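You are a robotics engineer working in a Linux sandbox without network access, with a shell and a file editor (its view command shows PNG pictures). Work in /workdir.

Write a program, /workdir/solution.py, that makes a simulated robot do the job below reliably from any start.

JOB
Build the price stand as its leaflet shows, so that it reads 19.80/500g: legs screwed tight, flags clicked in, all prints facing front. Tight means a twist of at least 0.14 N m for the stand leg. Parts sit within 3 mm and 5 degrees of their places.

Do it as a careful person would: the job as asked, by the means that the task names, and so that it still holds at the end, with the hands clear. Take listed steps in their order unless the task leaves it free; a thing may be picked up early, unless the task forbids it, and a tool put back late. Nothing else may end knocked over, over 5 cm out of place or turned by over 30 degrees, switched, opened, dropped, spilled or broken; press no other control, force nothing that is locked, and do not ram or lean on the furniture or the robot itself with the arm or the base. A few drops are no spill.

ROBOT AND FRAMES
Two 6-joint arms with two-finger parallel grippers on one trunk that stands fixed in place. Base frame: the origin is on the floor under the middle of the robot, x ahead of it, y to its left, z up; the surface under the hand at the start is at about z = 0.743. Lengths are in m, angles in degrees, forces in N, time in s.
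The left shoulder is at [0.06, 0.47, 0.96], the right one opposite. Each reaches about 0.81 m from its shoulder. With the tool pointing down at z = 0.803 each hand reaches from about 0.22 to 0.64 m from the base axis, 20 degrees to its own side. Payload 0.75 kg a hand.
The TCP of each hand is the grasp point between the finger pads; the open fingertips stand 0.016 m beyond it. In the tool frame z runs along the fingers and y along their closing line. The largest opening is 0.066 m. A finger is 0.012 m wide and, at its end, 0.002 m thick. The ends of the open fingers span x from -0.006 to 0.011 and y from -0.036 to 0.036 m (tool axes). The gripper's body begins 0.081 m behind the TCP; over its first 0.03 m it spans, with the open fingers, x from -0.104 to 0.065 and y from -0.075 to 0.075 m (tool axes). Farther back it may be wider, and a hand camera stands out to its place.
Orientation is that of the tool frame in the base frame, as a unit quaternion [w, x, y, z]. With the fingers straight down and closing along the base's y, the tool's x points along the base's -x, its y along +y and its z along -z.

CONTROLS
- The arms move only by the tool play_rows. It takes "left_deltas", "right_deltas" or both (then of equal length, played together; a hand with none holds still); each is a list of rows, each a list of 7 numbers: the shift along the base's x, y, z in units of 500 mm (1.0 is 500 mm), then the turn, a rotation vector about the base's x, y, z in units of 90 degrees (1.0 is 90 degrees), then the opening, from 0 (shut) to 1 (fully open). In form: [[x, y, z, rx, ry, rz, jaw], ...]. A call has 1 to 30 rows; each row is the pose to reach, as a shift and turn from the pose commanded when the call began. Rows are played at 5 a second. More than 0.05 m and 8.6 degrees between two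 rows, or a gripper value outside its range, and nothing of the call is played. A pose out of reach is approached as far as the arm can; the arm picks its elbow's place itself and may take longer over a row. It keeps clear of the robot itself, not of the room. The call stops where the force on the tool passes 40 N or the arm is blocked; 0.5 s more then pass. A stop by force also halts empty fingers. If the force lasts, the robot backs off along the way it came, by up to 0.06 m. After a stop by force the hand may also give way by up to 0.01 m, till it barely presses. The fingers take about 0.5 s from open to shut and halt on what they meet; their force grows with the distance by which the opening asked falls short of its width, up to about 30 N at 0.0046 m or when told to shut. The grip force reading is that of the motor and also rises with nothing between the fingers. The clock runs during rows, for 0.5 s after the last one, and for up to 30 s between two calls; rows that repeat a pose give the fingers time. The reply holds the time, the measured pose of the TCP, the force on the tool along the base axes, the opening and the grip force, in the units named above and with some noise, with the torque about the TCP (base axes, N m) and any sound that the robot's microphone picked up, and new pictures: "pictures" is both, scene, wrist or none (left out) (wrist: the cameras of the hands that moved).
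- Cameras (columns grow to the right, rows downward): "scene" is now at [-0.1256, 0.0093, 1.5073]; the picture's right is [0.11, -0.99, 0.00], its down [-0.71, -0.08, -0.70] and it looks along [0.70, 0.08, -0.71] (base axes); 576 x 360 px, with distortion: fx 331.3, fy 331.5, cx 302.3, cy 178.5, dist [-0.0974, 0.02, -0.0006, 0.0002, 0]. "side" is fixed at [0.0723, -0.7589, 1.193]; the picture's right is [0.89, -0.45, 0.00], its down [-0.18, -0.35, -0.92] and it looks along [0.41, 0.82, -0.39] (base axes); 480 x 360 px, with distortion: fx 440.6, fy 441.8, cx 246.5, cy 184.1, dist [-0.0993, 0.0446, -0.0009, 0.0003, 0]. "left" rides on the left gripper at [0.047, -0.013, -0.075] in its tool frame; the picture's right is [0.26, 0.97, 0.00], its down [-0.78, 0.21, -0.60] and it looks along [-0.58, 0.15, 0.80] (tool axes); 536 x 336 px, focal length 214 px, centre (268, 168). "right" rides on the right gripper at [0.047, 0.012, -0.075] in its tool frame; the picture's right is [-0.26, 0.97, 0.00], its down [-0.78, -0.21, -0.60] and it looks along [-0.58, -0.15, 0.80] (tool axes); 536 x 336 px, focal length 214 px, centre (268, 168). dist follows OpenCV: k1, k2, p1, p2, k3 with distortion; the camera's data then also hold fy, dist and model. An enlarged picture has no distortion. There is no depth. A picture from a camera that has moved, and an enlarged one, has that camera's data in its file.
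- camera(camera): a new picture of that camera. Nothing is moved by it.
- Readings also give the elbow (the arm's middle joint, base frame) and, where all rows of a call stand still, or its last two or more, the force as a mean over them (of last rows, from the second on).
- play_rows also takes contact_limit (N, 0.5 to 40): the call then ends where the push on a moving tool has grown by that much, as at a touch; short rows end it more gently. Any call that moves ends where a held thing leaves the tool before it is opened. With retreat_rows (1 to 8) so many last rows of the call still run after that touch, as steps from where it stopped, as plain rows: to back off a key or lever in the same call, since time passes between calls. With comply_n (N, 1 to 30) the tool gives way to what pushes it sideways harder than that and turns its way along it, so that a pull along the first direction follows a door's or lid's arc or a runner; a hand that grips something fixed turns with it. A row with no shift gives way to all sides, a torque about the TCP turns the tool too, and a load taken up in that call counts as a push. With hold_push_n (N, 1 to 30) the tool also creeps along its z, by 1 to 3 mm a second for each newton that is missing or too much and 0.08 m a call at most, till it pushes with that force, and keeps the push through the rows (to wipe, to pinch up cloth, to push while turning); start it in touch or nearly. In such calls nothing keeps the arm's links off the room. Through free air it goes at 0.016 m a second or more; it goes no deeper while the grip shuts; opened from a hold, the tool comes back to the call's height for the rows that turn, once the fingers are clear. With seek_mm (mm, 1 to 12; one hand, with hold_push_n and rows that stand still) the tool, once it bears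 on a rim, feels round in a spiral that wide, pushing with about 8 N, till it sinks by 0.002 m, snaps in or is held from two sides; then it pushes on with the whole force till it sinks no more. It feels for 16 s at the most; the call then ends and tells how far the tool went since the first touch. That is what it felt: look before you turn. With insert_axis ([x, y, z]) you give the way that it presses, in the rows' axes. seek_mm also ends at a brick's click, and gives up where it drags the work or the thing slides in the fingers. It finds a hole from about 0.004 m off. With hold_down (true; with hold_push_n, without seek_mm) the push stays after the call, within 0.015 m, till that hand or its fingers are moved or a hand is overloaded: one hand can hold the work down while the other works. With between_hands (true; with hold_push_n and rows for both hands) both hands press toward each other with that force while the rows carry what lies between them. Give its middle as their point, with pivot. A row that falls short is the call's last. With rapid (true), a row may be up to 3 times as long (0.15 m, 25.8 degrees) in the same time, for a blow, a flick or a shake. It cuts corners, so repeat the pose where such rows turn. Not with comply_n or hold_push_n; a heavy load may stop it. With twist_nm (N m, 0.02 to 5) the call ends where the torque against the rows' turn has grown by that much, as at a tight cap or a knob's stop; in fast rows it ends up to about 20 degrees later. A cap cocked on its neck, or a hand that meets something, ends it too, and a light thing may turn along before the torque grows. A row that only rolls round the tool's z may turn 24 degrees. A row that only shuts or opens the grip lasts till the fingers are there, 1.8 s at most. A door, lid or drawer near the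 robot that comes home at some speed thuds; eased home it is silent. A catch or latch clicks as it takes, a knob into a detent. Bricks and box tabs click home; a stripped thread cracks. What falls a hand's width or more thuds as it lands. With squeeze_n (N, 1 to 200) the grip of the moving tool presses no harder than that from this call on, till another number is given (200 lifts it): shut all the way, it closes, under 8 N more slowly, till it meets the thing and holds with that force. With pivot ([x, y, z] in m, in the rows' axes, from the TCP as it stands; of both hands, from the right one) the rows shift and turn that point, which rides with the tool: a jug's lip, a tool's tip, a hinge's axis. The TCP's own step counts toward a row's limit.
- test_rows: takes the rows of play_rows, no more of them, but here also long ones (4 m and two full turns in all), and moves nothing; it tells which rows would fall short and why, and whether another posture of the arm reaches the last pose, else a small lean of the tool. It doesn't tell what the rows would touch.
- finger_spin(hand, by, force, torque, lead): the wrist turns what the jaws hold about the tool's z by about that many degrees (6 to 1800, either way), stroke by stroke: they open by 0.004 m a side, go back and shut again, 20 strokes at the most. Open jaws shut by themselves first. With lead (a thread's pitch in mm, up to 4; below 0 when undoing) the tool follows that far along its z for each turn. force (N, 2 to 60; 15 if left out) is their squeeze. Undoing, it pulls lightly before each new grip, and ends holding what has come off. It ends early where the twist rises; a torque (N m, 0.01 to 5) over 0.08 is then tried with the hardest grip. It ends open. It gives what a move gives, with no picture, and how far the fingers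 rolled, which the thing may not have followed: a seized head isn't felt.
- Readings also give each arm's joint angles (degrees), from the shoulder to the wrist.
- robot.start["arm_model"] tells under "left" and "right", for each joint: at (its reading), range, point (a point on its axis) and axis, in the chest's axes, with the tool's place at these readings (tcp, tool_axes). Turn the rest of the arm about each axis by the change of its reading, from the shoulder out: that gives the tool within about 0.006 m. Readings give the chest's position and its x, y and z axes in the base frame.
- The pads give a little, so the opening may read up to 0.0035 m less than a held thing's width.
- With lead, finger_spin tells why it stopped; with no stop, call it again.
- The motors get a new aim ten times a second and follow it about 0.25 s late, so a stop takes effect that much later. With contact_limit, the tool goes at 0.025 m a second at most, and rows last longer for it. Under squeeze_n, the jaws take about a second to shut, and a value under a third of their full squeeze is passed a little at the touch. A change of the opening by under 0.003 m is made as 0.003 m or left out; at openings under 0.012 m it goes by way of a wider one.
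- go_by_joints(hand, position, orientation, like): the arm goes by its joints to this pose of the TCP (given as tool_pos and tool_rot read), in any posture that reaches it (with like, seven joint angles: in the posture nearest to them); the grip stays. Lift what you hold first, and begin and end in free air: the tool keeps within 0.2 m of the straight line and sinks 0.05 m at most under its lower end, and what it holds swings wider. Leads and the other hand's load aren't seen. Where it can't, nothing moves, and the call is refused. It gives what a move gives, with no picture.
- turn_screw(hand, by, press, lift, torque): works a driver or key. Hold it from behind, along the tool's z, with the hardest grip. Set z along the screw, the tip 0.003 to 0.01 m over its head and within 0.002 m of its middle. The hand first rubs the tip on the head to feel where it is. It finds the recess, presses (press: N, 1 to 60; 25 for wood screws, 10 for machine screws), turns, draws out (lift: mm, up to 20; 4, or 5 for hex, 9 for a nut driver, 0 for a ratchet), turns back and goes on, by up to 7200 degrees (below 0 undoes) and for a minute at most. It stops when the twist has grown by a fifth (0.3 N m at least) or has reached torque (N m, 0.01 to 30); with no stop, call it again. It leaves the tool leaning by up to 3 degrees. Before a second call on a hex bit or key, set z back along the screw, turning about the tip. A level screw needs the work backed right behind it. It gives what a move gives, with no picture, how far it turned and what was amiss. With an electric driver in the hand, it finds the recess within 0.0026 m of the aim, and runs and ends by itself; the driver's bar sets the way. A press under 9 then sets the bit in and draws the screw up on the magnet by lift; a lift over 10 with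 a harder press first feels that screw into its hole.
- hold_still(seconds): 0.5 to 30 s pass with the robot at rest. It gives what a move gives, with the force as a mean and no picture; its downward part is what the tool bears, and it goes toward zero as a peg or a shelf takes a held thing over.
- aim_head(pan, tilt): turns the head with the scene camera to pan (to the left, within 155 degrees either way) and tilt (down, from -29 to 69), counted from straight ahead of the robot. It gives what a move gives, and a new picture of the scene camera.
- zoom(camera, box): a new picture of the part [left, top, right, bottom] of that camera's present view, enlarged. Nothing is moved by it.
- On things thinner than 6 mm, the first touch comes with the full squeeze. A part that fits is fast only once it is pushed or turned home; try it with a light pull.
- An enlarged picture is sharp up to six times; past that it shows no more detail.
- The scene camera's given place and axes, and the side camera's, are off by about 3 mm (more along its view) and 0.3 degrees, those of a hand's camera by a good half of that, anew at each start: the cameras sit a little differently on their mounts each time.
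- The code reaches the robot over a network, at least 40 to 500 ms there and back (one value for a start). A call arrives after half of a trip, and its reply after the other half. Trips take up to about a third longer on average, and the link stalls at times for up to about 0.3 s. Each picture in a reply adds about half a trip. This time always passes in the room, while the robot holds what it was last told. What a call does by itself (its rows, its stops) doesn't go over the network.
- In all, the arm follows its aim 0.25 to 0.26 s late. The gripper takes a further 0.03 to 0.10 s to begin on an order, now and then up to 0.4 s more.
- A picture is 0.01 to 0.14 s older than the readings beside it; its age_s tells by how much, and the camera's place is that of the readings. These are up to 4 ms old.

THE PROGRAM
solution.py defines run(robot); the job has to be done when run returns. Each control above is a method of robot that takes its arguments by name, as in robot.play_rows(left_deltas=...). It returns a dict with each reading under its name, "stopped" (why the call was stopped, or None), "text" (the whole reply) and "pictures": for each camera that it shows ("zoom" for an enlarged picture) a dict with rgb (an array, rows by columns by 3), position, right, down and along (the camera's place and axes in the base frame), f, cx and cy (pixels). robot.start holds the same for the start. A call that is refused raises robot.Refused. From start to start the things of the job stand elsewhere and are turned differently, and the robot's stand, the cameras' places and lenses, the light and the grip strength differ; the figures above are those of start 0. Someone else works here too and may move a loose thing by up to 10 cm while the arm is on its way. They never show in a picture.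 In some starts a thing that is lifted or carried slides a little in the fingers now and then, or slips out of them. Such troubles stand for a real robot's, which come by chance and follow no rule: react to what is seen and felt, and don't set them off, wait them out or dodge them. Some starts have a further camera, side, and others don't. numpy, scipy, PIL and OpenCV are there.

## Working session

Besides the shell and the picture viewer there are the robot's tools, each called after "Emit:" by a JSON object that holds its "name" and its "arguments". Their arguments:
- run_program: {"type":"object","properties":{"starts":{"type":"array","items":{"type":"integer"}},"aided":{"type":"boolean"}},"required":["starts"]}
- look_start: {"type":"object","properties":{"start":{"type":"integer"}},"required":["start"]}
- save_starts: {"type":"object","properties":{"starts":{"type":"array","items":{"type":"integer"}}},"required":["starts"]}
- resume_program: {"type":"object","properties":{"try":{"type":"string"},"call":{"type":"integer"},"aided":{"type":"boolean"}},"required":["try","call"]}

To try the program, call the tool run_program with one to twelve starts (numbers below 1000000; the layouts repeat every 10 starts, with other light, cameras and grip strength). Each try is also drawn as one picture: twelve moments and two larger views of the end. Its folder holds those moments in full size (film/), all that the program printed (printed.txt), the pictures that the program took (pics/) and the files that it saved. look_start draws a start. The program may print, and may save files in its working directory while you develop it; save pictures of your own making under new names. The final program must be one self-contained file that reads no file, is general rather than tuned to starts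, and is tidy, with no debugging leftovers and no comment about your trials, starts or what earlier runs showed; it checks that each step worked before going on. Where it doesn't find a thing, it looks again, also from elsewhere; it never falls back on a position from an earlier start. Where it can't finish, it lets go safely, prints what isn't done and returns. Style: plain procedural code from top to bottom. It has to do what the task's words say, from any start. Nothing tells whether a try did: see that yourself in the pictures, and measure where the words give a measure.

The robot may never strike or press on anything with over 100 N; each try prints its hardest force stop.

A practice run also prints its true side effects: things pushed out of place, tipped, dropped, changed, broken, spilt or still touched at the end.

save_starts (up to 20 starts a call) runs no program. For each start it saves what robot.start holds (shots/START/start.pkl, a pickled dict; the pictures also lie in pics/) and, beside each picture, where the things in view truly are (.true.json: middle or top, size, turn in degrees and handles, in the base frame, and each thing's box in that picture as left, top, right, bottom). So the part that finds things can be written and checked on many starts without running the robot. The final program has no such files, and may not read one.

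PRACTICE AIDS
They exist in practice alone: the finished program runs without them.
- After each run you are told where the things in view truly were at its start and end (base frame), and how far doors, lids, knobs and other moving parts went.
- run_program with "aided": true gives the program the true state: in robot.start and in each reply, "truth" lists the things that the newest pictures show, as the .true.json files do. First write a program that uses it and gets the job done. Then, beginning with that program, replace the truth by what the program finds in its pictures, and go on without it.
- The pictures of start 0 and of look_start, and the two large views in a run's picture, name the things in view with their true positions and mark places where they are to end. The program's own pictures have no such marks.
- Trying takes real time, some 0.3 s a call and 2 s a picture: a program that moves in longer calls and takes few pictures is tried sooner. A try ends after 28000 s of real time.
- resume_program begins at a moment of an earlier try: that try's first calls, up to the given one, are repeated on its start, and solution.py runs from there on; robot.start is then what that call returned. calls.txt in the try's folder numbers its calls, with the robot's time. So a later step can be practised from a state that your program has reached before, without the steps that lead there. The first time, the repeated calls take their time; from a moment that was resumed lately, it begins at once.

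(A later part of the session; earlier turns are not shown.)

```bash
cd /workdir && cat src/p2.py
```

```text
# ---------------------------------------------------------------------------- what is known
# One Kalman filter holds all uncertain poses as a tree: the robot's base, the errors of its
# joints and cameras, and each part, which hangs on the board, on another part or on a hand.

NODE_LIMIT = 36
FLEX = np.array([0, 0, -0.08, -0.3, -0.3, -0.3]) * DEG
READING_NOISE = np.array([0.5, 0.5, 0.5, 0.12 * DEG, 0.12 * DEG, 0.12 * DEG])
LOOSE = np.array([1, 1, 1, DEG, DEG, DEG])
SLIDING = LOOSE * (1, 1, 0, 0, 0, 1)
LYING = LOOSE * (99, 99, 0.3, 0.5, 0.5, 99)
# How far each kind of part can shift and rock about its lower end where it sits in a holder.
PLAY = {"leg": LOOSE * (0.2, 0.2, 2, 1.2, 1.2, 1), "rail": LOOSE * (0.4, 0.4, 0.15, 0.04, 0.04, 0.25),
        "card": LOOSE * (0.3, 0.4, 0.2, 0.1, 2.5, 0.1),
        **dict.fromkeys(("star", "round"), LOOSE * (0.2, 0.2, 1.2, 1.6, 1.6, 6)),
        **dict.fromkeys(("tile16", "tile30", "tile44"), LOOSE * (0.3, 0.3, 0.2, 0.3, 0.3, 0.6))}
state = {}
nodes = {}
parts = {}
arms = {}


def add_node(name, parent, T):
    drop_node(name)
    first = min(set(range(0, 6 * NODE_LIMIT, 6)) - {n["at"].start for n in nodes.values()})
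    nodes[name] = dict(parent=parent, T=T, at=slice(first, first + 6))


def drop_node(name):
    if name in nodes:
        at = nodes.pop(name)["at"]
        state["cov"][at] = state["cov"][:, at] = 0


def frame(name):
    """The pose of a node, and how it moves with the errors in the filter."""
    if name == "board":
        return np.eye(4), np.zeros((6, 6 * NODE_LIMIT))
    node = nodes[name]
    T, A = frame(node["parent"])
    if "arm" in node:
        frames = links(node["arm"], arms[node["arm"]]["bent"] + node["T"])
        A[:, node["at"]] = adjoint(T) @ jacobian(node["arm"], frames)
        return T @ frames[6], A
    T = T @ node["T"]
    A[:, node["at"]] = adjoint(T)
    return T, A


def where(name):
    return frame(name)[0]


def shape_of(name):
    return SHAPES[parts[name]["kind"]]


def middle(name):
    return apply(where(name), shape_of(name)["centre"])


def corners(name):
    return apply(where(name), shape_of(name)["corners"])


def heel(kind, T):
    """The axes of a part at its lower end, about which it rocks when it stands."""
    return T @ up(SHAPES[kind]["corners"][0, 2])


def spread_at(centre, spread, axes):
    """The covariance at a centre of a spread along and about the given axes."""
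    M = adjoint(pose(-centre) @ axes) * spread
    return M @ M.T


def loosen(name, spread, axes=None):
    """Adds doubt about a node, along and about the given axes, or else those of the board."""
    axes = pose(middle(name)) if axes is None else axes
    M, at = adjoint(inv(where(name)) @ axes), nodes[name]["at"]
    state["cov"][at, at] += (M * np.square(spread)) @ M.T


def put_part(name, kind, T, spread, parent="board", axes=None):
    add_node(name, parent, inv(where(parent)) @ T)
    parts.setdefault(name, {}).update(kind=kind, lost=False, seated=False)
    loosen(name, spread, axes)


def drop_part(name):
    for child in [n for n in nodes if parent_of(n) == name]:
        hang(child, "board")
    drop_node(name)
    parts.pop(name, None)


def known(name):
    """Tells whether a part has been found, and neither it nor what it sits on is lost."""
    if name == "board" or name in HANDS:
        return True
    return name in parts and not parts[name]["lost"] and known(parent_of(name))


def parent_of(name):
    return nodes[name]["parent"] if name in nodes else None


def held(name):
    return parent_of(name) in HANDS


def is_loose(name):
    """Tells whether a part stands or lies about, neither held nor in a holder."""
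    return name not in ("board", "foot") and not held(name) and not parts[name]["seated"]


def hang(name, parent):
    """Lets a part move with another node from now on."""
    (T, A), (P, B), at = frame(name), frame(parent), nodes[name]["at"]
    M = np.eye(6 * NODE_LIMIT)
    M[at] = adjoint(inv(T)) @ (A - B)
    state["cov"] = M @ state["cov"] @ M.T
    nodes[name].update(parent=parent, T=inv(P) @ T)


def relative(name, other, centre):
    (T, A), (C, B) = frame(name), frame(other)
    return T, C, adjoint(pose(-centre)) @ (A - B)


def doubt(name, other, centre):
    A = relative(name, other, centre)[2]
    return A @ state["cov"] @ A.T


def absorb(name, other, centre, seen, info, pull=np.zeros(6)):
    """Takes in a measurement of one node's pose in the frame of another."""
    moved = np.zeros(6 * NODE_LIMIT)
    for _ in range(2):
        T, C, A = relative(name, other, centre)
        spread = state["cov"] @ A.T
        gain = spread @ np.linalg.inv(np.eye(6) + info @ A @ spread)
        step = gain @ (pull + info @ (between(T, C @ seen, centre) + A @ moved)) - moved
        moved += step
        for node in nodes.values():
            d = step[node["at"]]
            node["T"] = node["T"] + d if "arm" in node else node["T"] @ twist(d)
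    cov = state["cov"] - gain @ info @ spread.T
    state["cov"] = (cov + cov.T) / 2


def pin_down(name, parent, place, seated):
    """Takes in that a part has been left at a place: in a holder, or else loose on something."""
    kind = parts[name]["kind"]
    hang(name, parent)
    if seated:
        T = where(parent) @ place
        put_part(name, kind, T, PLAY[kind], parent, heel(kind, T))
        parts[name]["seated"] = True
    else:
        loosen(name, LOOSE * (1, 1, 3, 3, 3, 2))
        absorb(name, parent, middle(name), place, np.diag(LYING ** -2.0))


def note_joints(hand, q):
    """Takes new joint readings; what was learnt about their noise fades as the hand moves."""
    arm, frames = arms[hand], links(hand, q)
    if "q" in arm:
        moved = np.abs(q - arm["q"]).max() / DEG
        keep = np.exp(-moved / 5) * (1 - 0.2 * min(moved / 0.2, 1))
        node, cov = nodes[hand], state["cov"]
        node["T"] = twist(keep * between(np.eye(4), node["T"], np.zeros(3)))
        cov[node["at"]] *= keep
        cov[:, node["at"]] *= keep
        cov[node["at"], node["at"]] += np.diag((1 - keep ** 2) * READING_NOISE ** 2)
        at = nodes[hand + " joints"]["at"]
        cov[at, at] += np.eye(6) * moved * (0.002 * DEG) ** 2
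    arm.update(q=q, bent=q + FLEX * weight_torques(hand, frames))


def read_pose(reply, hand):
    R = Rotation.from_quat(np.roll(reply[hand + "_tool_rot"], -1)).as_matrix()
    return pose(1000 * np.array(reply[hand + "_tool_pos"]), R)


def note(reply):
    """Takes in the readings of a reply; tool pose and joint angles together are the finest."""
    state["reply"] = reply
    state["snaps"] += reply.get("text", "").count("snap")
    for hand in HANDS:
        q = np.radians(np.delete(reply[hand + "_joint angles"], 2))
        frames, T = links(hand, q), read_pose(reply, hand)
        weights = 0.0006 / np.repeat([0.12, 0.0007], 3)
        J = weights[:, None] * adjoint(pose(-T[:3, 3])) @ jacobian(hand, frames)
        miss = weights * between(frames[6], T, T[:3, 3])
        note_joints(hand, q + np.linalg.solve(J.T @ J + np.eye(6), J.T @ miss))
        arms[hand]["opening"] = 1000 * reply[hand + "_gripper_width"]
    return reply


def camera_pose(picture):
    R = Rotation.from_matrix(np.c_[picture["right"], picture["down"], picture["along"]])
    return pose(1000 * np.array(picture["position"]), R.as_matrix())


def begin(robot):
    """Sets the filter up from the first readings, with the board's place still open."""
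    for table in (state, nodes, parts, arms):
        table.clear()
    state.update(robot=robot, cov=np.zeros((6 * NODE_LIMIT,) * 2), lens={}, snaps=0, knocks=0,
                 daring=False)
    parts["board"] = dict(kind="board", lost=False, seated=False)
    add_node("base", "board", np.eye(4))
    for hand in HANDS:
        arms[hand] = dict(jaw=FULL_OPENING, held=None, command=None, aim=None, trim=np.zeros(6))
    note(robot.start)
    for hand in HANDS:
        picture, camera = robot.start["pictures"][hand], hand + " camera"
        state["lens"][camera] = picture
        add_node(hand + " joints", "base", np.zeros(6))
        nodes[hand + " joints"]["arm"] = hand
        at = nodes[hand + " joints"]["at"]
        state["cov"][at, at] = np.diag(np.radians([0.8, 0.5, 0.5, 2, 2, 2.5]) ** 2)
        add_node(hand, hand + " joints", np.eye(4))
        loosen(hand, READING_NOISE, where(hand))
        add_node(camera, hand, inv(read_pose(robot.start, hand)) @ camera_pose(picture))
        loosen(camera, LOOSE * np.repeat([2.5, 0.25], 3), where(camera))


def note_fixed_camera(name, picture):
    state["lens"][name] = picture
    add_node(name, "base", camera_pose(picture))
    loosen(name, LOOSE * np.array([3.5, 3.5, 6, 0.35, 0.35, 0.35]), where(name))


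# ---------------------------------------------------------------------------- solids

def placed_boxes(T, boxes):
    """Boxes as their inverse poses and half sizes."""
    low, high = boxes[:, ::2], boxes[:, 1::2]
    return list(zip(inv(T @ pose((low + high) / 2)), (high - low) / 2))


def solids(without=()):
    return [box for name in parts if name not in without
            for box in placed_boxes(where(name), shape_of(name)["boxes"])]


def screens(name=None):
    """The solids that may hide a part from a camera."""
    return solids([other for other in parts if other == name or not known(other)])


def true_links(hand, q):
    base = where("base")
    return [base @ T for T in links(hand, q + joint_error(hand))]


def joint_error(hand):
    return nodes[hand + " joints"]["T"] + arms[hand]["bent"] - arms[hand]["q"]


def robot_balls(hands=HANDS):
    both = [arm_balls(true_links(h, arms[h]["q"]), hand_balls(h, arms[h]["opening"]))
            for h in hands]
    return np.vstack([middles for middles, _ in both]), np.hstack([radii for _, radii in both])


def hidden(points, eye, boxes, balls=None, grow=0.0):
    """Tells for each point whether a box or a ball lies between it and the eye."""
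    rays = eye - points
    length = np.linalg.norm(rays, axis=1)
    rays /= length[:, None]
    out = np.zeros(len(points), bool)

    def passes(middles, radii):
        along = rays @ middles.T - (rays * points).sum(1)[:, None]
        reach = np.clip(along, 0, length[:, None])
        square = (middles ** 2).sum(1) - 2 * points @ middles.T + (points ** 2).sum(1)[:, None]
        return square - reach * (2 * along - reach) < radii ** 2

    if boxes:
        poses, halves = np.array([T for T, _ in boxes]), np.array([h for _, h in boxes]) + grow
        i, j = np.nonzero(passes(inv(poses)[:, :3, 3], np.linalg.norm(halves, axis=1)))
        start = np.einsum("nij,nj->ni", poses[j, :3, :3], points[i]) + poses[j, :3, 3]
        way = np.einsum("nij,nj->ni", poses[j, :3, :3], rays[i]) + 1e-12
        mid, span = -start / way, halves[j] / np.abs(way)
        enter, leave = (mid - span).max(1), (mid + span).min(1)
        out[i[np.maximum(enter, 0.3) < np.minimum(leave, length[i])]] = True
    if balls is not None:
        middles, radii = balls
        away = np.linalg.norm(middles - eye, axis=1) > radii + 15
        out |= passes(middles[away], 1.1 * radii[away] + 1.2).any(1)
    return out


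# ---------------------------------------------------------------------------- pictures

def project(view, points):
    """Pixel places and depths of points in a view without distortion."""
    c = apply(inv(view["T"]), points)
    depth = np.maximum(c[..., 2:], 1)
    return view["f"] * c[..., :2] / depth + (view["cx"] - 0.5, view["cy"] - 0.5), depth[..., 0]


def pixels_per_mm(view, point):
    return view["f"] / np.linalg.norm(view["T"][:3, 3] - point, axis=-1)


def in_frame(view, pixels, border=4):
    size = np.array(view["rgb"].shape[1::-1])
    return ((pixels > border) & (pixels < size - 1 - border)).all(-1)


def lens_pixels(camera, points):
    """Where points lie in the camera's own whole picture."""
    lens = state["lens"][camera]
    c = apply(inv(where(camera)), points)
    xy = np.clip(c[:, :2] / np.maximum(c[:, 2:], 1), -1.5, 1.5)
    k1, k2 = lens.get("dist", (0, 0))[:2]
    r2 = (xy ** 2).sum(1, keepdims=True)
    return lens["f"] * xy * (1 + k1 * r2 + k2 * r2 ** 2) + (lens["cx"], lens["cy"])


def snap(camera, box):
    reply = state["robot"].zoom(camera=camera.split()[0], box=[int(b) for b in box])
    return make_view(camera, reply["pictures"]["zoom"])


def make_view(camera, picture):
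    view = {key: picture[key] for key in ("rgb", "f", "cx", "cy")}
    tones = cv2.GaussianBlur(np.sqrt(view["rgb"].astype(np.float32) + 4), (0, 0), 0.7)
    grain = np.median(np.linalg.norm(tones[::3, 2:] - tones[::3, :-2], axis=2)) / 2
    view.update(camera=camera, T=where(camera), tones=tones, grain=grain, balls=robot_balls(), fields={})
    return view


def box_round(camera, points, most=6.0, border=6):
    """The part of a camera's picture that holds the points, enlarged at most so many times."""
    size = np.array(state["lens"][camera]["rgb"].shape[1::-1])
    pixels = np.clip(lens_pixels(camera, points), 0, size)
    low, high = pixels.min(0) - border, pixels.max(0) + border
    half = size / 2 * np.clip(((high - low) / size).max(), 1 / most, 1)
    centre = np.clip((low + high) / 2, half, size - half)
    return np.round(np.r_[centre - half, centre + half])


def sample(image, pixels, border=cv2.BORDER_REPLICATE):
    flat = pixels.reshape(-1, 2).astype(np.float32)
    rows = np.pad(flat, ((0, 256 - len(flat) % 256), (0, 0))).reshape(-1, 256, 2)
    values = cv2.remap(image, rows, None, cv2.INTER_LINEAR, borderMode=border)
    return values.reshape((-1,) + image.shape[2:])[:len(flat)].reshape(pixels.shape[:-1] + image.shape[2:])


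def edge_field(view, blur):
    """How strongly and in which direction each pixel lies on an edge, spread by a blur."""
    fields = view["fields"]
    if not fields:
        smooth = cv2.GaussianBlur(view["tones"], (0, 0), 0.6)
        gx, gy = (cv2.Sobel(smooth, cv2.CV_32F, *d) / 8 for d in ((1, 0), (0, 1)))
        xx, yy, xy = (gx * gx).sum(2), (gy * gy).sum(2), (gx * gy).sum(2)
        power, bearing = xx + yy, np.arctan2(2 * xy, xx - yy) / 2
        pixels = np.indices(power.shape, np.float32)[::-1].transpose(1, 2, 0)
        across = np.dstack([np.cos(bearing), np.sin(bearing)])
        crest = power >= np.maximum(sample(power, pixels + across), sample(power, pixels - across))
        fields[0] = np.dstack([xx - yy, 2 * xy]) * (crest / (power + 0.15 ** 2))[..., None]
    if blur not in fields:
        field = 2.5 * blur * cv2.GaussianBlur(fields[0], (0, 0), blur)
        fields[blur] = field / np.maximum(np.hypot(field[..., :1], field[..., 1:]), 1)
    return fields[blur]


def edge_agreement(view, pixels, tangents, blur):
    field = sample(edge_field(view, blur), pixels, cv2.BORDER_CONSTANT)
    tx, ty = tangents[..., 0], tangents[..., 1]
    return field[..., 0] * (ty * ty - tx * tx) - field[..., 1] * 2 * tx * ty


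def seen_edges(view, shape, T, boxes, most=320, balls=True):
    """The edge samples of a shape at pose T that the view shows, in the board's frame."""
    eye = apply(inv(T), view["T"][:3, 3])
    edges = np.vstack([shape["edges"], limbs(shape["lathes"], eye)])
    toward = unit(eye - edges[:, :3])
    facing = np.einsum("nij,nj->ni", edges[:, 6:].reshape(-1, 2, 3), toward)
    flat = (edges[:, 6:9] * edges[:, 9:]).sum(1) > 0.99
    edges = edges[(facing.max(1) > 0.08 + 0.2 * flat) & (np.abs((toward * edges[:, 3:6]).sum(1)) < 0.95)]
    edges = np.c_[apply(T, edges[:, :3]),
                  (edges[:, 3:].reshape(-1, 3) @ T[:3, :3].T).reshape(-1, 9)]
    pixels, depth = project(view, edges[:, :3])
    keep = in_frame(view, pixels) & (depth > 15)
    edges, pixels = edges[keep], pixels[keep]
    if len(edges) > 1:
        run = np.cumsum(np.minimum(np.linalg.norm(np.diff(pixels, axis=0), axis=1), 6))
        edges = edges[np.unique(run // max(2.5, run[-1] / most / 1.5), return_index=True)[1]]
    eye = view["T"][:3, 3]
    edges = edges[~hidden(edges[:, :3], eye, placed_boxes(T, shape["cores"]))]
    return edges[~hidden(edges[:, :3], eye, boxes, view["balls"] if balls else None, 0.2)]


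def edge_lines(view, edges, centre):
    """Pixels and outward normals of edge samples, and how the pixels move with a twist."""
    points, R = edges[:, :3], view["T"][:3, :3]
    pixels, depth = project(view, points)
    slope = (pixels + 0.5 - (view["cx"], view["cy"])) / view["f"]
    G = (R.T[:2] - slope[:, :, None] * R[:, 2]) * (view["f"] / depth)[:, None, None]
    tangents = unit(np.einsum("nij,nj->ni", G, edges[:, 3:6]))
    normals = tangents[:, ::-1] * (1, -1)
    outward = np.einsum("ni,nij,nj->n", normals, G, edges[:, 6:9] + edges[:, 9:])
    normals *= np.where(outward < 0, -1, 1)[:, None]
    return pixels, normals, np.concatenate([G, np.cross((points - centre)[:, None], G)], 2)


def nearest_edges(view, pixels, normals, spread):
    """How far along each normal the likeliest edge lies, and its strength."""
    steps = np.arange(-int(2 * spread) - 3, int(2 * spread) + 4)
    across = pixels[:, None] + steps[:, None] * normals[:, None]
    along = (normals[:, ::-1] * (1, -1))[:, None]
    tones = sum(sample(view["tones"], across + k * along) for k in (-3, -1.5, 0, 1.5, 3)) / 5
    slope = np.linalg.norm(tones[:, 2:] - tones[:, :-2], axis=2) / 2
    a, b, c = slope[:, :-2], slope[:, 1:-1], slope[:, 2:]
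    steps = steps[2:-2]
    score = ((b >= a) & (b > c) & (b > max(0.05, 1.5 * view["grain"]))) * np.sqrt(np.minimum(b, 1))
    score = score * np.exp(-0.5 * (steps / spread) ** 2)
    best = (np.arange(len(pixels)), score.argmax(1))
    a, b, c = a[best], b[best], c[best]
    shift = steps[best[1]] + 0.5 * (a - c) / np.minimum(a - 2 * b + c, -1e-6)
    return np.where(score[best] > 0, shift, 9), np.where(score[best] > 0, b, 0)


def search(score, mean, cov, rounds=6, count=500):
    """Narrows a cloud of guesses down to the best; score also gets the cloud's covariance."""
    weights = np.linspace(1, 0.1, 20) ** 2
    for k in range(rounds):
        values, axes = np.linalg.eigh(cov)
        noise = rng.standard_normal((count * (3 if k == 0 else 1), len(mean)))
        guesses = mean + (noise * np.sqrt(np.maximum(values, 0))) @ axes.T
        best = guesses[np.argsort(-score(guesses, cov))[:20]]
        mean, cov = weights @ best / weights.sum(), np.cov(best.T) + 0.1 * cov
    return mean


def power_of_two(blur):
    return float(np.clip(2 ** round(np.log2(blur + 0.01)), 1, 8))


def pixel_spread(J, cov):
    return np.sqrt(np.median(np.einsum("nij,jk,nik->n", J, cov, J)))


def fit_edges(views, shape, T, centre, prior, boxes, balls=True, finest=0.08):
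    """Moves a shape from pose T onto its edges in the views, within a prior about the centre."""
    def edges_at(d):
        found = [(v, seen_edges(v, shape, twist(d, centre) @ T, boxes, balls=balls)) for v in views]
        return [(v, edges) for v, edges in found if len(edges) >= 8]

    def lines_at(d):
        M = twist(d, centre) @ inv(twist(listed, centre))
        return [(v, *edge_lines(v, np.c_[apply(M, e[:, :3]), e[:, 3:]], centre + d[:3]))
                for v, e in shown]

    def score(guesses, cov):
        total = 0
        for view, pixels, normals, J in lines:
            k = slice(None, None, 1 + len(pixels) * len(lines) // 260)
            blur = power_of_two(pixel_spread(J, cov) / 6)
            moved = pixels[k] + (J[k] @ (guesses - d).T).transpose(2, 0, 1)
            total = total + edge_agreement(view, moved, normals[k, ::-1] * (1, -1), blur).mean(1)
        return total / len(lines) - 0.002 * (guesses @ stiffness * guesses).sum(1)

    d = listed = np.zeros(6)
    stiffness = np.linalg.inv(prior + np.diag((1e-3 * LOOSE) ** 2))
    shown = edges_at(d)
    if sum(len(edges) for _, edges in shown) < 20:
        return None
    lines = lines_at(d)
    spread = max(pixel_spread(J, prior) for *_, J in lines)
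    for share in (1, 0.3):
        if spread * share > 2.5:
            d = listed = search(score, d, prior * share ** 2)
            shown = edges_at(d)
            if not shown:
                return None
            lines = lines_at(d)
    for reach in (3, 2, 1.5, 1.2, 1.2)[0 if spread > 1.5 else 2:]:
        rows, shifts, strengths = [], [], []
        for view, pixels, normals, J in lines_at(d):
            shift, strength = nearest_edges(view, pixels, normals, reach)
            rows.append(np.c_[np.einsum("ni,nij->nj", normals, J), np.ones(len(J))])
            shifts.append(shift)
            strengths.append(strength)
        J, shift, strength = np.vstack(rows), np.hstack(shifts), np.hstack(strengths)
        trust = np.minimum(strength / 0.4, 1) * min(2.0, 120 * len(rows) / len(J))
        step = np.zeros(7)
        for _ in range(3):
            weights = trust / (1 + ((shift - J @ step) / (0.6 * reach)) ** 2)
            H, g = (J.T * weights) @ J, (J.T * weights) @ shift
            H[6, 6] += 1 / 0.35 ** 2
            info, pull = H[:6, :6] - np.outer(H[6, :6], H[6, :6]) / H[6, 6], g[:6] - H[6, :6] * g[6] / H[6, 6]
            step[:6] = np.linalg.solve(info + stiffness, pull - stiffness @ d)
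            step[6] = (g[6] - H[6, :6] @ step[:6]) / H[6, 6]
        d = d + step[:6]
    close = (np.abs(shift - J @ step) < 1.2) & (strength > 0)
    K = J[:, :3]
    few = np.eye(3) * (K ** 2).sum() * (0.01 + 3 / len(K))
    weakest = np.linalg.eigvals(np.linalg.solve(K.T @ K + few, K[close].T @ K[close] + few)).real.min()
    fine = max(finest, 0.2 / pixels_per_mm(views[0], centre))
    floor = np.diag(np.repeat([fine, 1.25 * fine / min(shape["radius"], 150)], 3) ** 2)
    soften = np.linalg.inv(np.eye(6) + info @ floor)
    return dict(T=twist(d, centre) @ T, info=soften @ info, pull=soften @ (pull - info @ step[:6]),
                support=float(min(close.mean(), weakest + 0.1)), count=len(close), surprise=d @ stiffness @ d)


def ways_to_shift(name, camera):
    """How a part may have moved unseen: as the node that gave way, its spread and its axes.
    A hand's camera cannot tell that the board or the stand has moved, or how high a part sits."""
    kind, centre, from_afar = parts[name]["kind"], pose(middle(name)), camera == "scene"
    if held(name):
        grip = where(parent_of(name)) @ pose(FINGERTIP - 4 * EZ)
        return [(name, LOOSE * spread, grip) for spread in ((2, 0.3, 2, 1.5, 3, 1.5), (5, 0.3, 5, 2, 12, 2))]
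    if name == "board":
        return [("base", SLIDING * (2, 2, 0, 0, 0, 0.7), centre)] * from_afar
    if name == "foot":
        return [(name, 3 * SLIDING, centre)] * from_afar
    if parts[name]["seated"]:
        rocked, axes = PLAY[kind] * (0, 0, 0, 1.5, 1.5, 1.5), heel(kind, where(name))
        first = [("foot", 3 * SLIDING, centre)] * from_afar if name == "rail" else [(name, rocked, axes)]
        return first + [(name, rocked + (0.3, 0.3, 4, 0, 0, 0), axes)] * from_afar
    tipped = [(name, LOOSE * (2, 2, 2, 5, 5, 5), centre)] * (name != "rail")
    return [(name, LOOSE * (3, 3, 0.3, 0.3, 0.3, 3), centre)] + tipped


def track(view, name, may_shift=True):
    """Fits a part to a view, more freely if it seems to have shifted. None if it hardly shows."""
    camera, shape, boxes = view["camera"], printed_shape(name), screens(name)
    view["T"], T, centre = where(camera), where(name), middle(name)
    prior = doubt(name, camera, centre)
    fit = fit_edges([view], shape, T, centre, prior, boxes)
    if fit is None:
        return None
    if may_shift and (fit["support"] < (0.6 if name == "board" else 0.73) or fit["surprise"] > 20):
        least = 0.86 if name.startswith("tile") and is_loose(name) else 0.7
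        for node, spread, axes in ways_to_shift(name, camera):
            again = fit_edges([view], shape, T, centre, prior + spread_at(centre, spread, axes), boxes)
            if again and again["support"] > least and again["surprise"] < 20 and (
                    again["support"] > fit["support"] + 0.15 or fit["surprise"] > 20):
                loosen(node, spread, axes)
                fit = again
                break
    if fit["support"] > 0.55 and fit["surprise"] < 30:
        if fit["support"] > 0.7:
            read_tile(view, name, fit["T"])
        absorb(name, camera, centre, inv(view["T"]) @ fit["T"], fit["info"], fit["pull"])
        view["T"] = where(camera)
    return fit


def align_camera(view, names):
    """Sets a camera roughly right by all these parts together, since one alone may mislead."""
    camera = view["camera"]
    edges = np.vstack([seen_edges(view, shape_of(name), where(name), screens(name)) for name in names])
    if len(edges):
        scene, centre = dict(edges=edges, lathes=(), cores=np.zeros((0, 6)), radius=150), edges[:, :3].mean(0)
        fit = fit_edges([view], scene, np.eye(4), centre, doubt("board", camera, centre), [], False, 0.5)
        if fit and fit["support"] > 0.55 and fit["surprise"] < 30:
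            absorb("board", camera, centre, inv(view["T"]) @ fit["T"], fit["info"], fit["pull"])


def track_all(view, last=None):
    """Fits the board and the parts that a view shows, from the largest to the one of interest.
    Loose parts that stand by are landmarks for the hands' cameras only."""
    names, on_hand = [], view["camera"] != "scene"
    for name in sorted(filter(known, parts), key=lambda n: (n == last, -shape_of(n)["radius"])):
        pixels, depth = project(view, corners(name))
        size = view["rgb"].shape[1::-1]
        shows = depth.max() > 20 and (pixels.max(0) > 0).all() and (pixels.min(0) < size).all()
        if name == "board" or shows and (on_hand or name in (last, "foot") or parts[name]["seated"]):
            names.append(name)
    if on_hand:
        align_camera(view, [name for name in names if not held(name)])
    fits = {name: track(view, name, name == last or not is_loose(name)) for name in names}
    return {name: fit["support"] * (fit["surprise"] < 30 or not is_loose(name))
            for name, fit in fits.items() if fit}


def finger_shape(opening):
    outline = (((7.26, 4.31, 16.82), (15.53, 21.38, -23.51)),
               ((-2.27, 0.61, 15.77), (-19.16, 5.3, -31)),
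               ((6.99, 0.51, 16.36), (-2.49, 0.48, 15.89)))
    edges = [line(*((np.array(ends) + (0, opening / 2, 0)) * (1, s, 1)), -EZ, out * (1, s, 1))
             for s in (-1, 1) for ends, out in zip(outline, (EY, -EY, 2 * EZ))]
    return make_shape(edges, [(0, 2, 0, 2, -100, -98)])


def calibrate_mount(hand):
    """Finds how the hand's camera sits, from the outlines of the open fingers."""
    camera, shape = hand + " camera", finger_shape(arms[hand]["opening"])
    for _ in range(2):
        points = apply(where(hand), shape["edges"][:, :3])
        view = snap(camera, box_round(camera, points))
        T = where(hand)
        fit = fit_edges([view], shape, T, T[:3, 3], doubt(hand, camera, T[:3, 3]), [], False)
        if fit and fit["support"] > 0.6:
            absorb(hand, camera, T[:3, 3], inv(view["T"]) @ fit["T"], fit["info"], fit["pull"])
            return fit
    return None
```

```bash
cd /workdir && sed -n 1131,1166p runs/026_start132/log.txt | grep -v "^   part [tlf]" | cut -c1-230; grep -n "PROGRESS" runs/026_start138/log.txt | head -30;  grep -n "TEXT" runs/026_start138/log.txt | grep -v "stops so far" | head
```

```text
PROGRESS round True 1151.0
   part card rail [11.5  0.2 19.5  0.  -0.3 -0.1]  
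   part star rail [ -0.8 136.   36.5   1.3  -4.    6.9]  
   part round rail [   0.1 -136.    35.8    0.1    0.4   -0.6]  
   part rail foot [ 0.1 -0.1 62.  -0.  -0.2 -0.2]  
CHECKPOINT round 814
# 814 t=1151 click_flags
## 814 t=1151 grip star {hand=left tool=[-33.7 130.4 227.  118.5 132.5   6. ] width=5}
  move 815 right 14 miss [-0.1 -0.6  1.2] open 13.9  trim [0. 0. 0.] 
  move 816 left 13 miss [-0.5 -0.2 -0.3] open 13.9  trim [0. 0. 0.] 
  look 818 scene board 0.93 rail 0.79 foot 1.00 card 0.80 leg_0 0.98 leg_1 0.97 tile44 1.00 tile30_0 0.90 tile30_1 0.97 tile30_3 0.89 tile30_4 0.90 tile30_5 0.92 tile30_6 0.89 tile30_7 0.91 tile16 0.92 *star 0.76
  look 819 left board 0.99 rail 0.98 foot 0.99 card 1.00 tile30_0 0.91 tile30_4 0.96 *star 0.65
  move 820 left 6 miss [3.9 2.3 9.2] open 13.9  trim [0.3 0.1 0.2] 
  look 821 scene board 0.85 rail 0.75 foot 0.99 card 0.47 leg_0 0.95 leg_1 0.94 tile44 0.14 tile30_0 0.81 tile30_1 0.97 tile30_3 0.48 tile30_4 0.41 tile30_5 0.46 tile30_6 0.47 tile30_7 0.50 tile16 0.34 *star 0.74
  look 822 left board 0.92 rail 0.61 foot 0.95 card 0.54 tile30_0 0.96 tile30_4 0.57 *star 0.38
  move 823 left 4 miss [10.2  9.  23.9] open 13.9  trim [-1.9 -1.5 -3.5] 
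  look 824 scene board 0.86 rail 0.35 foot 0.99 card 0.29 leg_0 0.98 leg_1 0.92 tile44 0.76 tile30_0 0.83 tile30_1 0.97 tile30_3 0.36 tile30_4 0.37 tile30_5 0.17 tile30_6 0.35 tile30_7 0.42 tile16 0.43 *star 0.25
  look 825 left board 0.93 rail 0.38 foot 0.59 tile30_0 1.00 tile30_4 0.65 *star 0.48
### 825 t=1167 lose star
  move 826 left 7 miss [-0.9  0.4 -1. ] open 13.9  trim [-4.4 -4.2 -5. ] 
## 826 grip -> False cpu 2
# 826 click_flags -> False cpu 2
PROGRESS click False 1170.6
28:PROGRESS ready True 68.1
180:PROGRESS left leg True 358.4
377:PROGRESS right leg True 810.9
515:PROGRESS rail True 966.0
619:PROGRESS yuan True 1071.4
682:PROGRESS one True 1122.8
745:PROGRESS nine True 1180.7
857:PROGRESS point True 1313.4
915:PROGRESS eight True 1361.8
1047:PROGRESS zero True 1509.7
1110:PROGRESS weight True 1559.7
1169:PROGRESS card True 1602.9
1233:PROGRESS star True 1650.7
1292:PROGRESS round True 1693.8
1331:PROGRESS click False 1723.2
1370:PROGRESS straight True 1728.2
2428:PROGRESS yuan False 3733.5
172:   TEXT 179 stopped in row 3 (left hand): the torque grew by the amount asked; the commanded pose is now the measured one
366:   TEXT 401 stopped in row 19 (left hand): the torque grew by the amount asked; the commanded pose is now the measured one
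1317:   TEXT 1007 heard: snap
1490:   TEXT 1135 heard: thud
1831:   TEXT 1511 stopped in row 6 (left hand): the force on the tool passed its limit at 40 N (the readings are from after the stop); the commanded pose is now the measured one
1847:   TEXT 1519 stopped in row 5 (left hand): the force on the tool passed its limit at 40 N (the readings are from after the stop); the commanded pose is now the measured one
```

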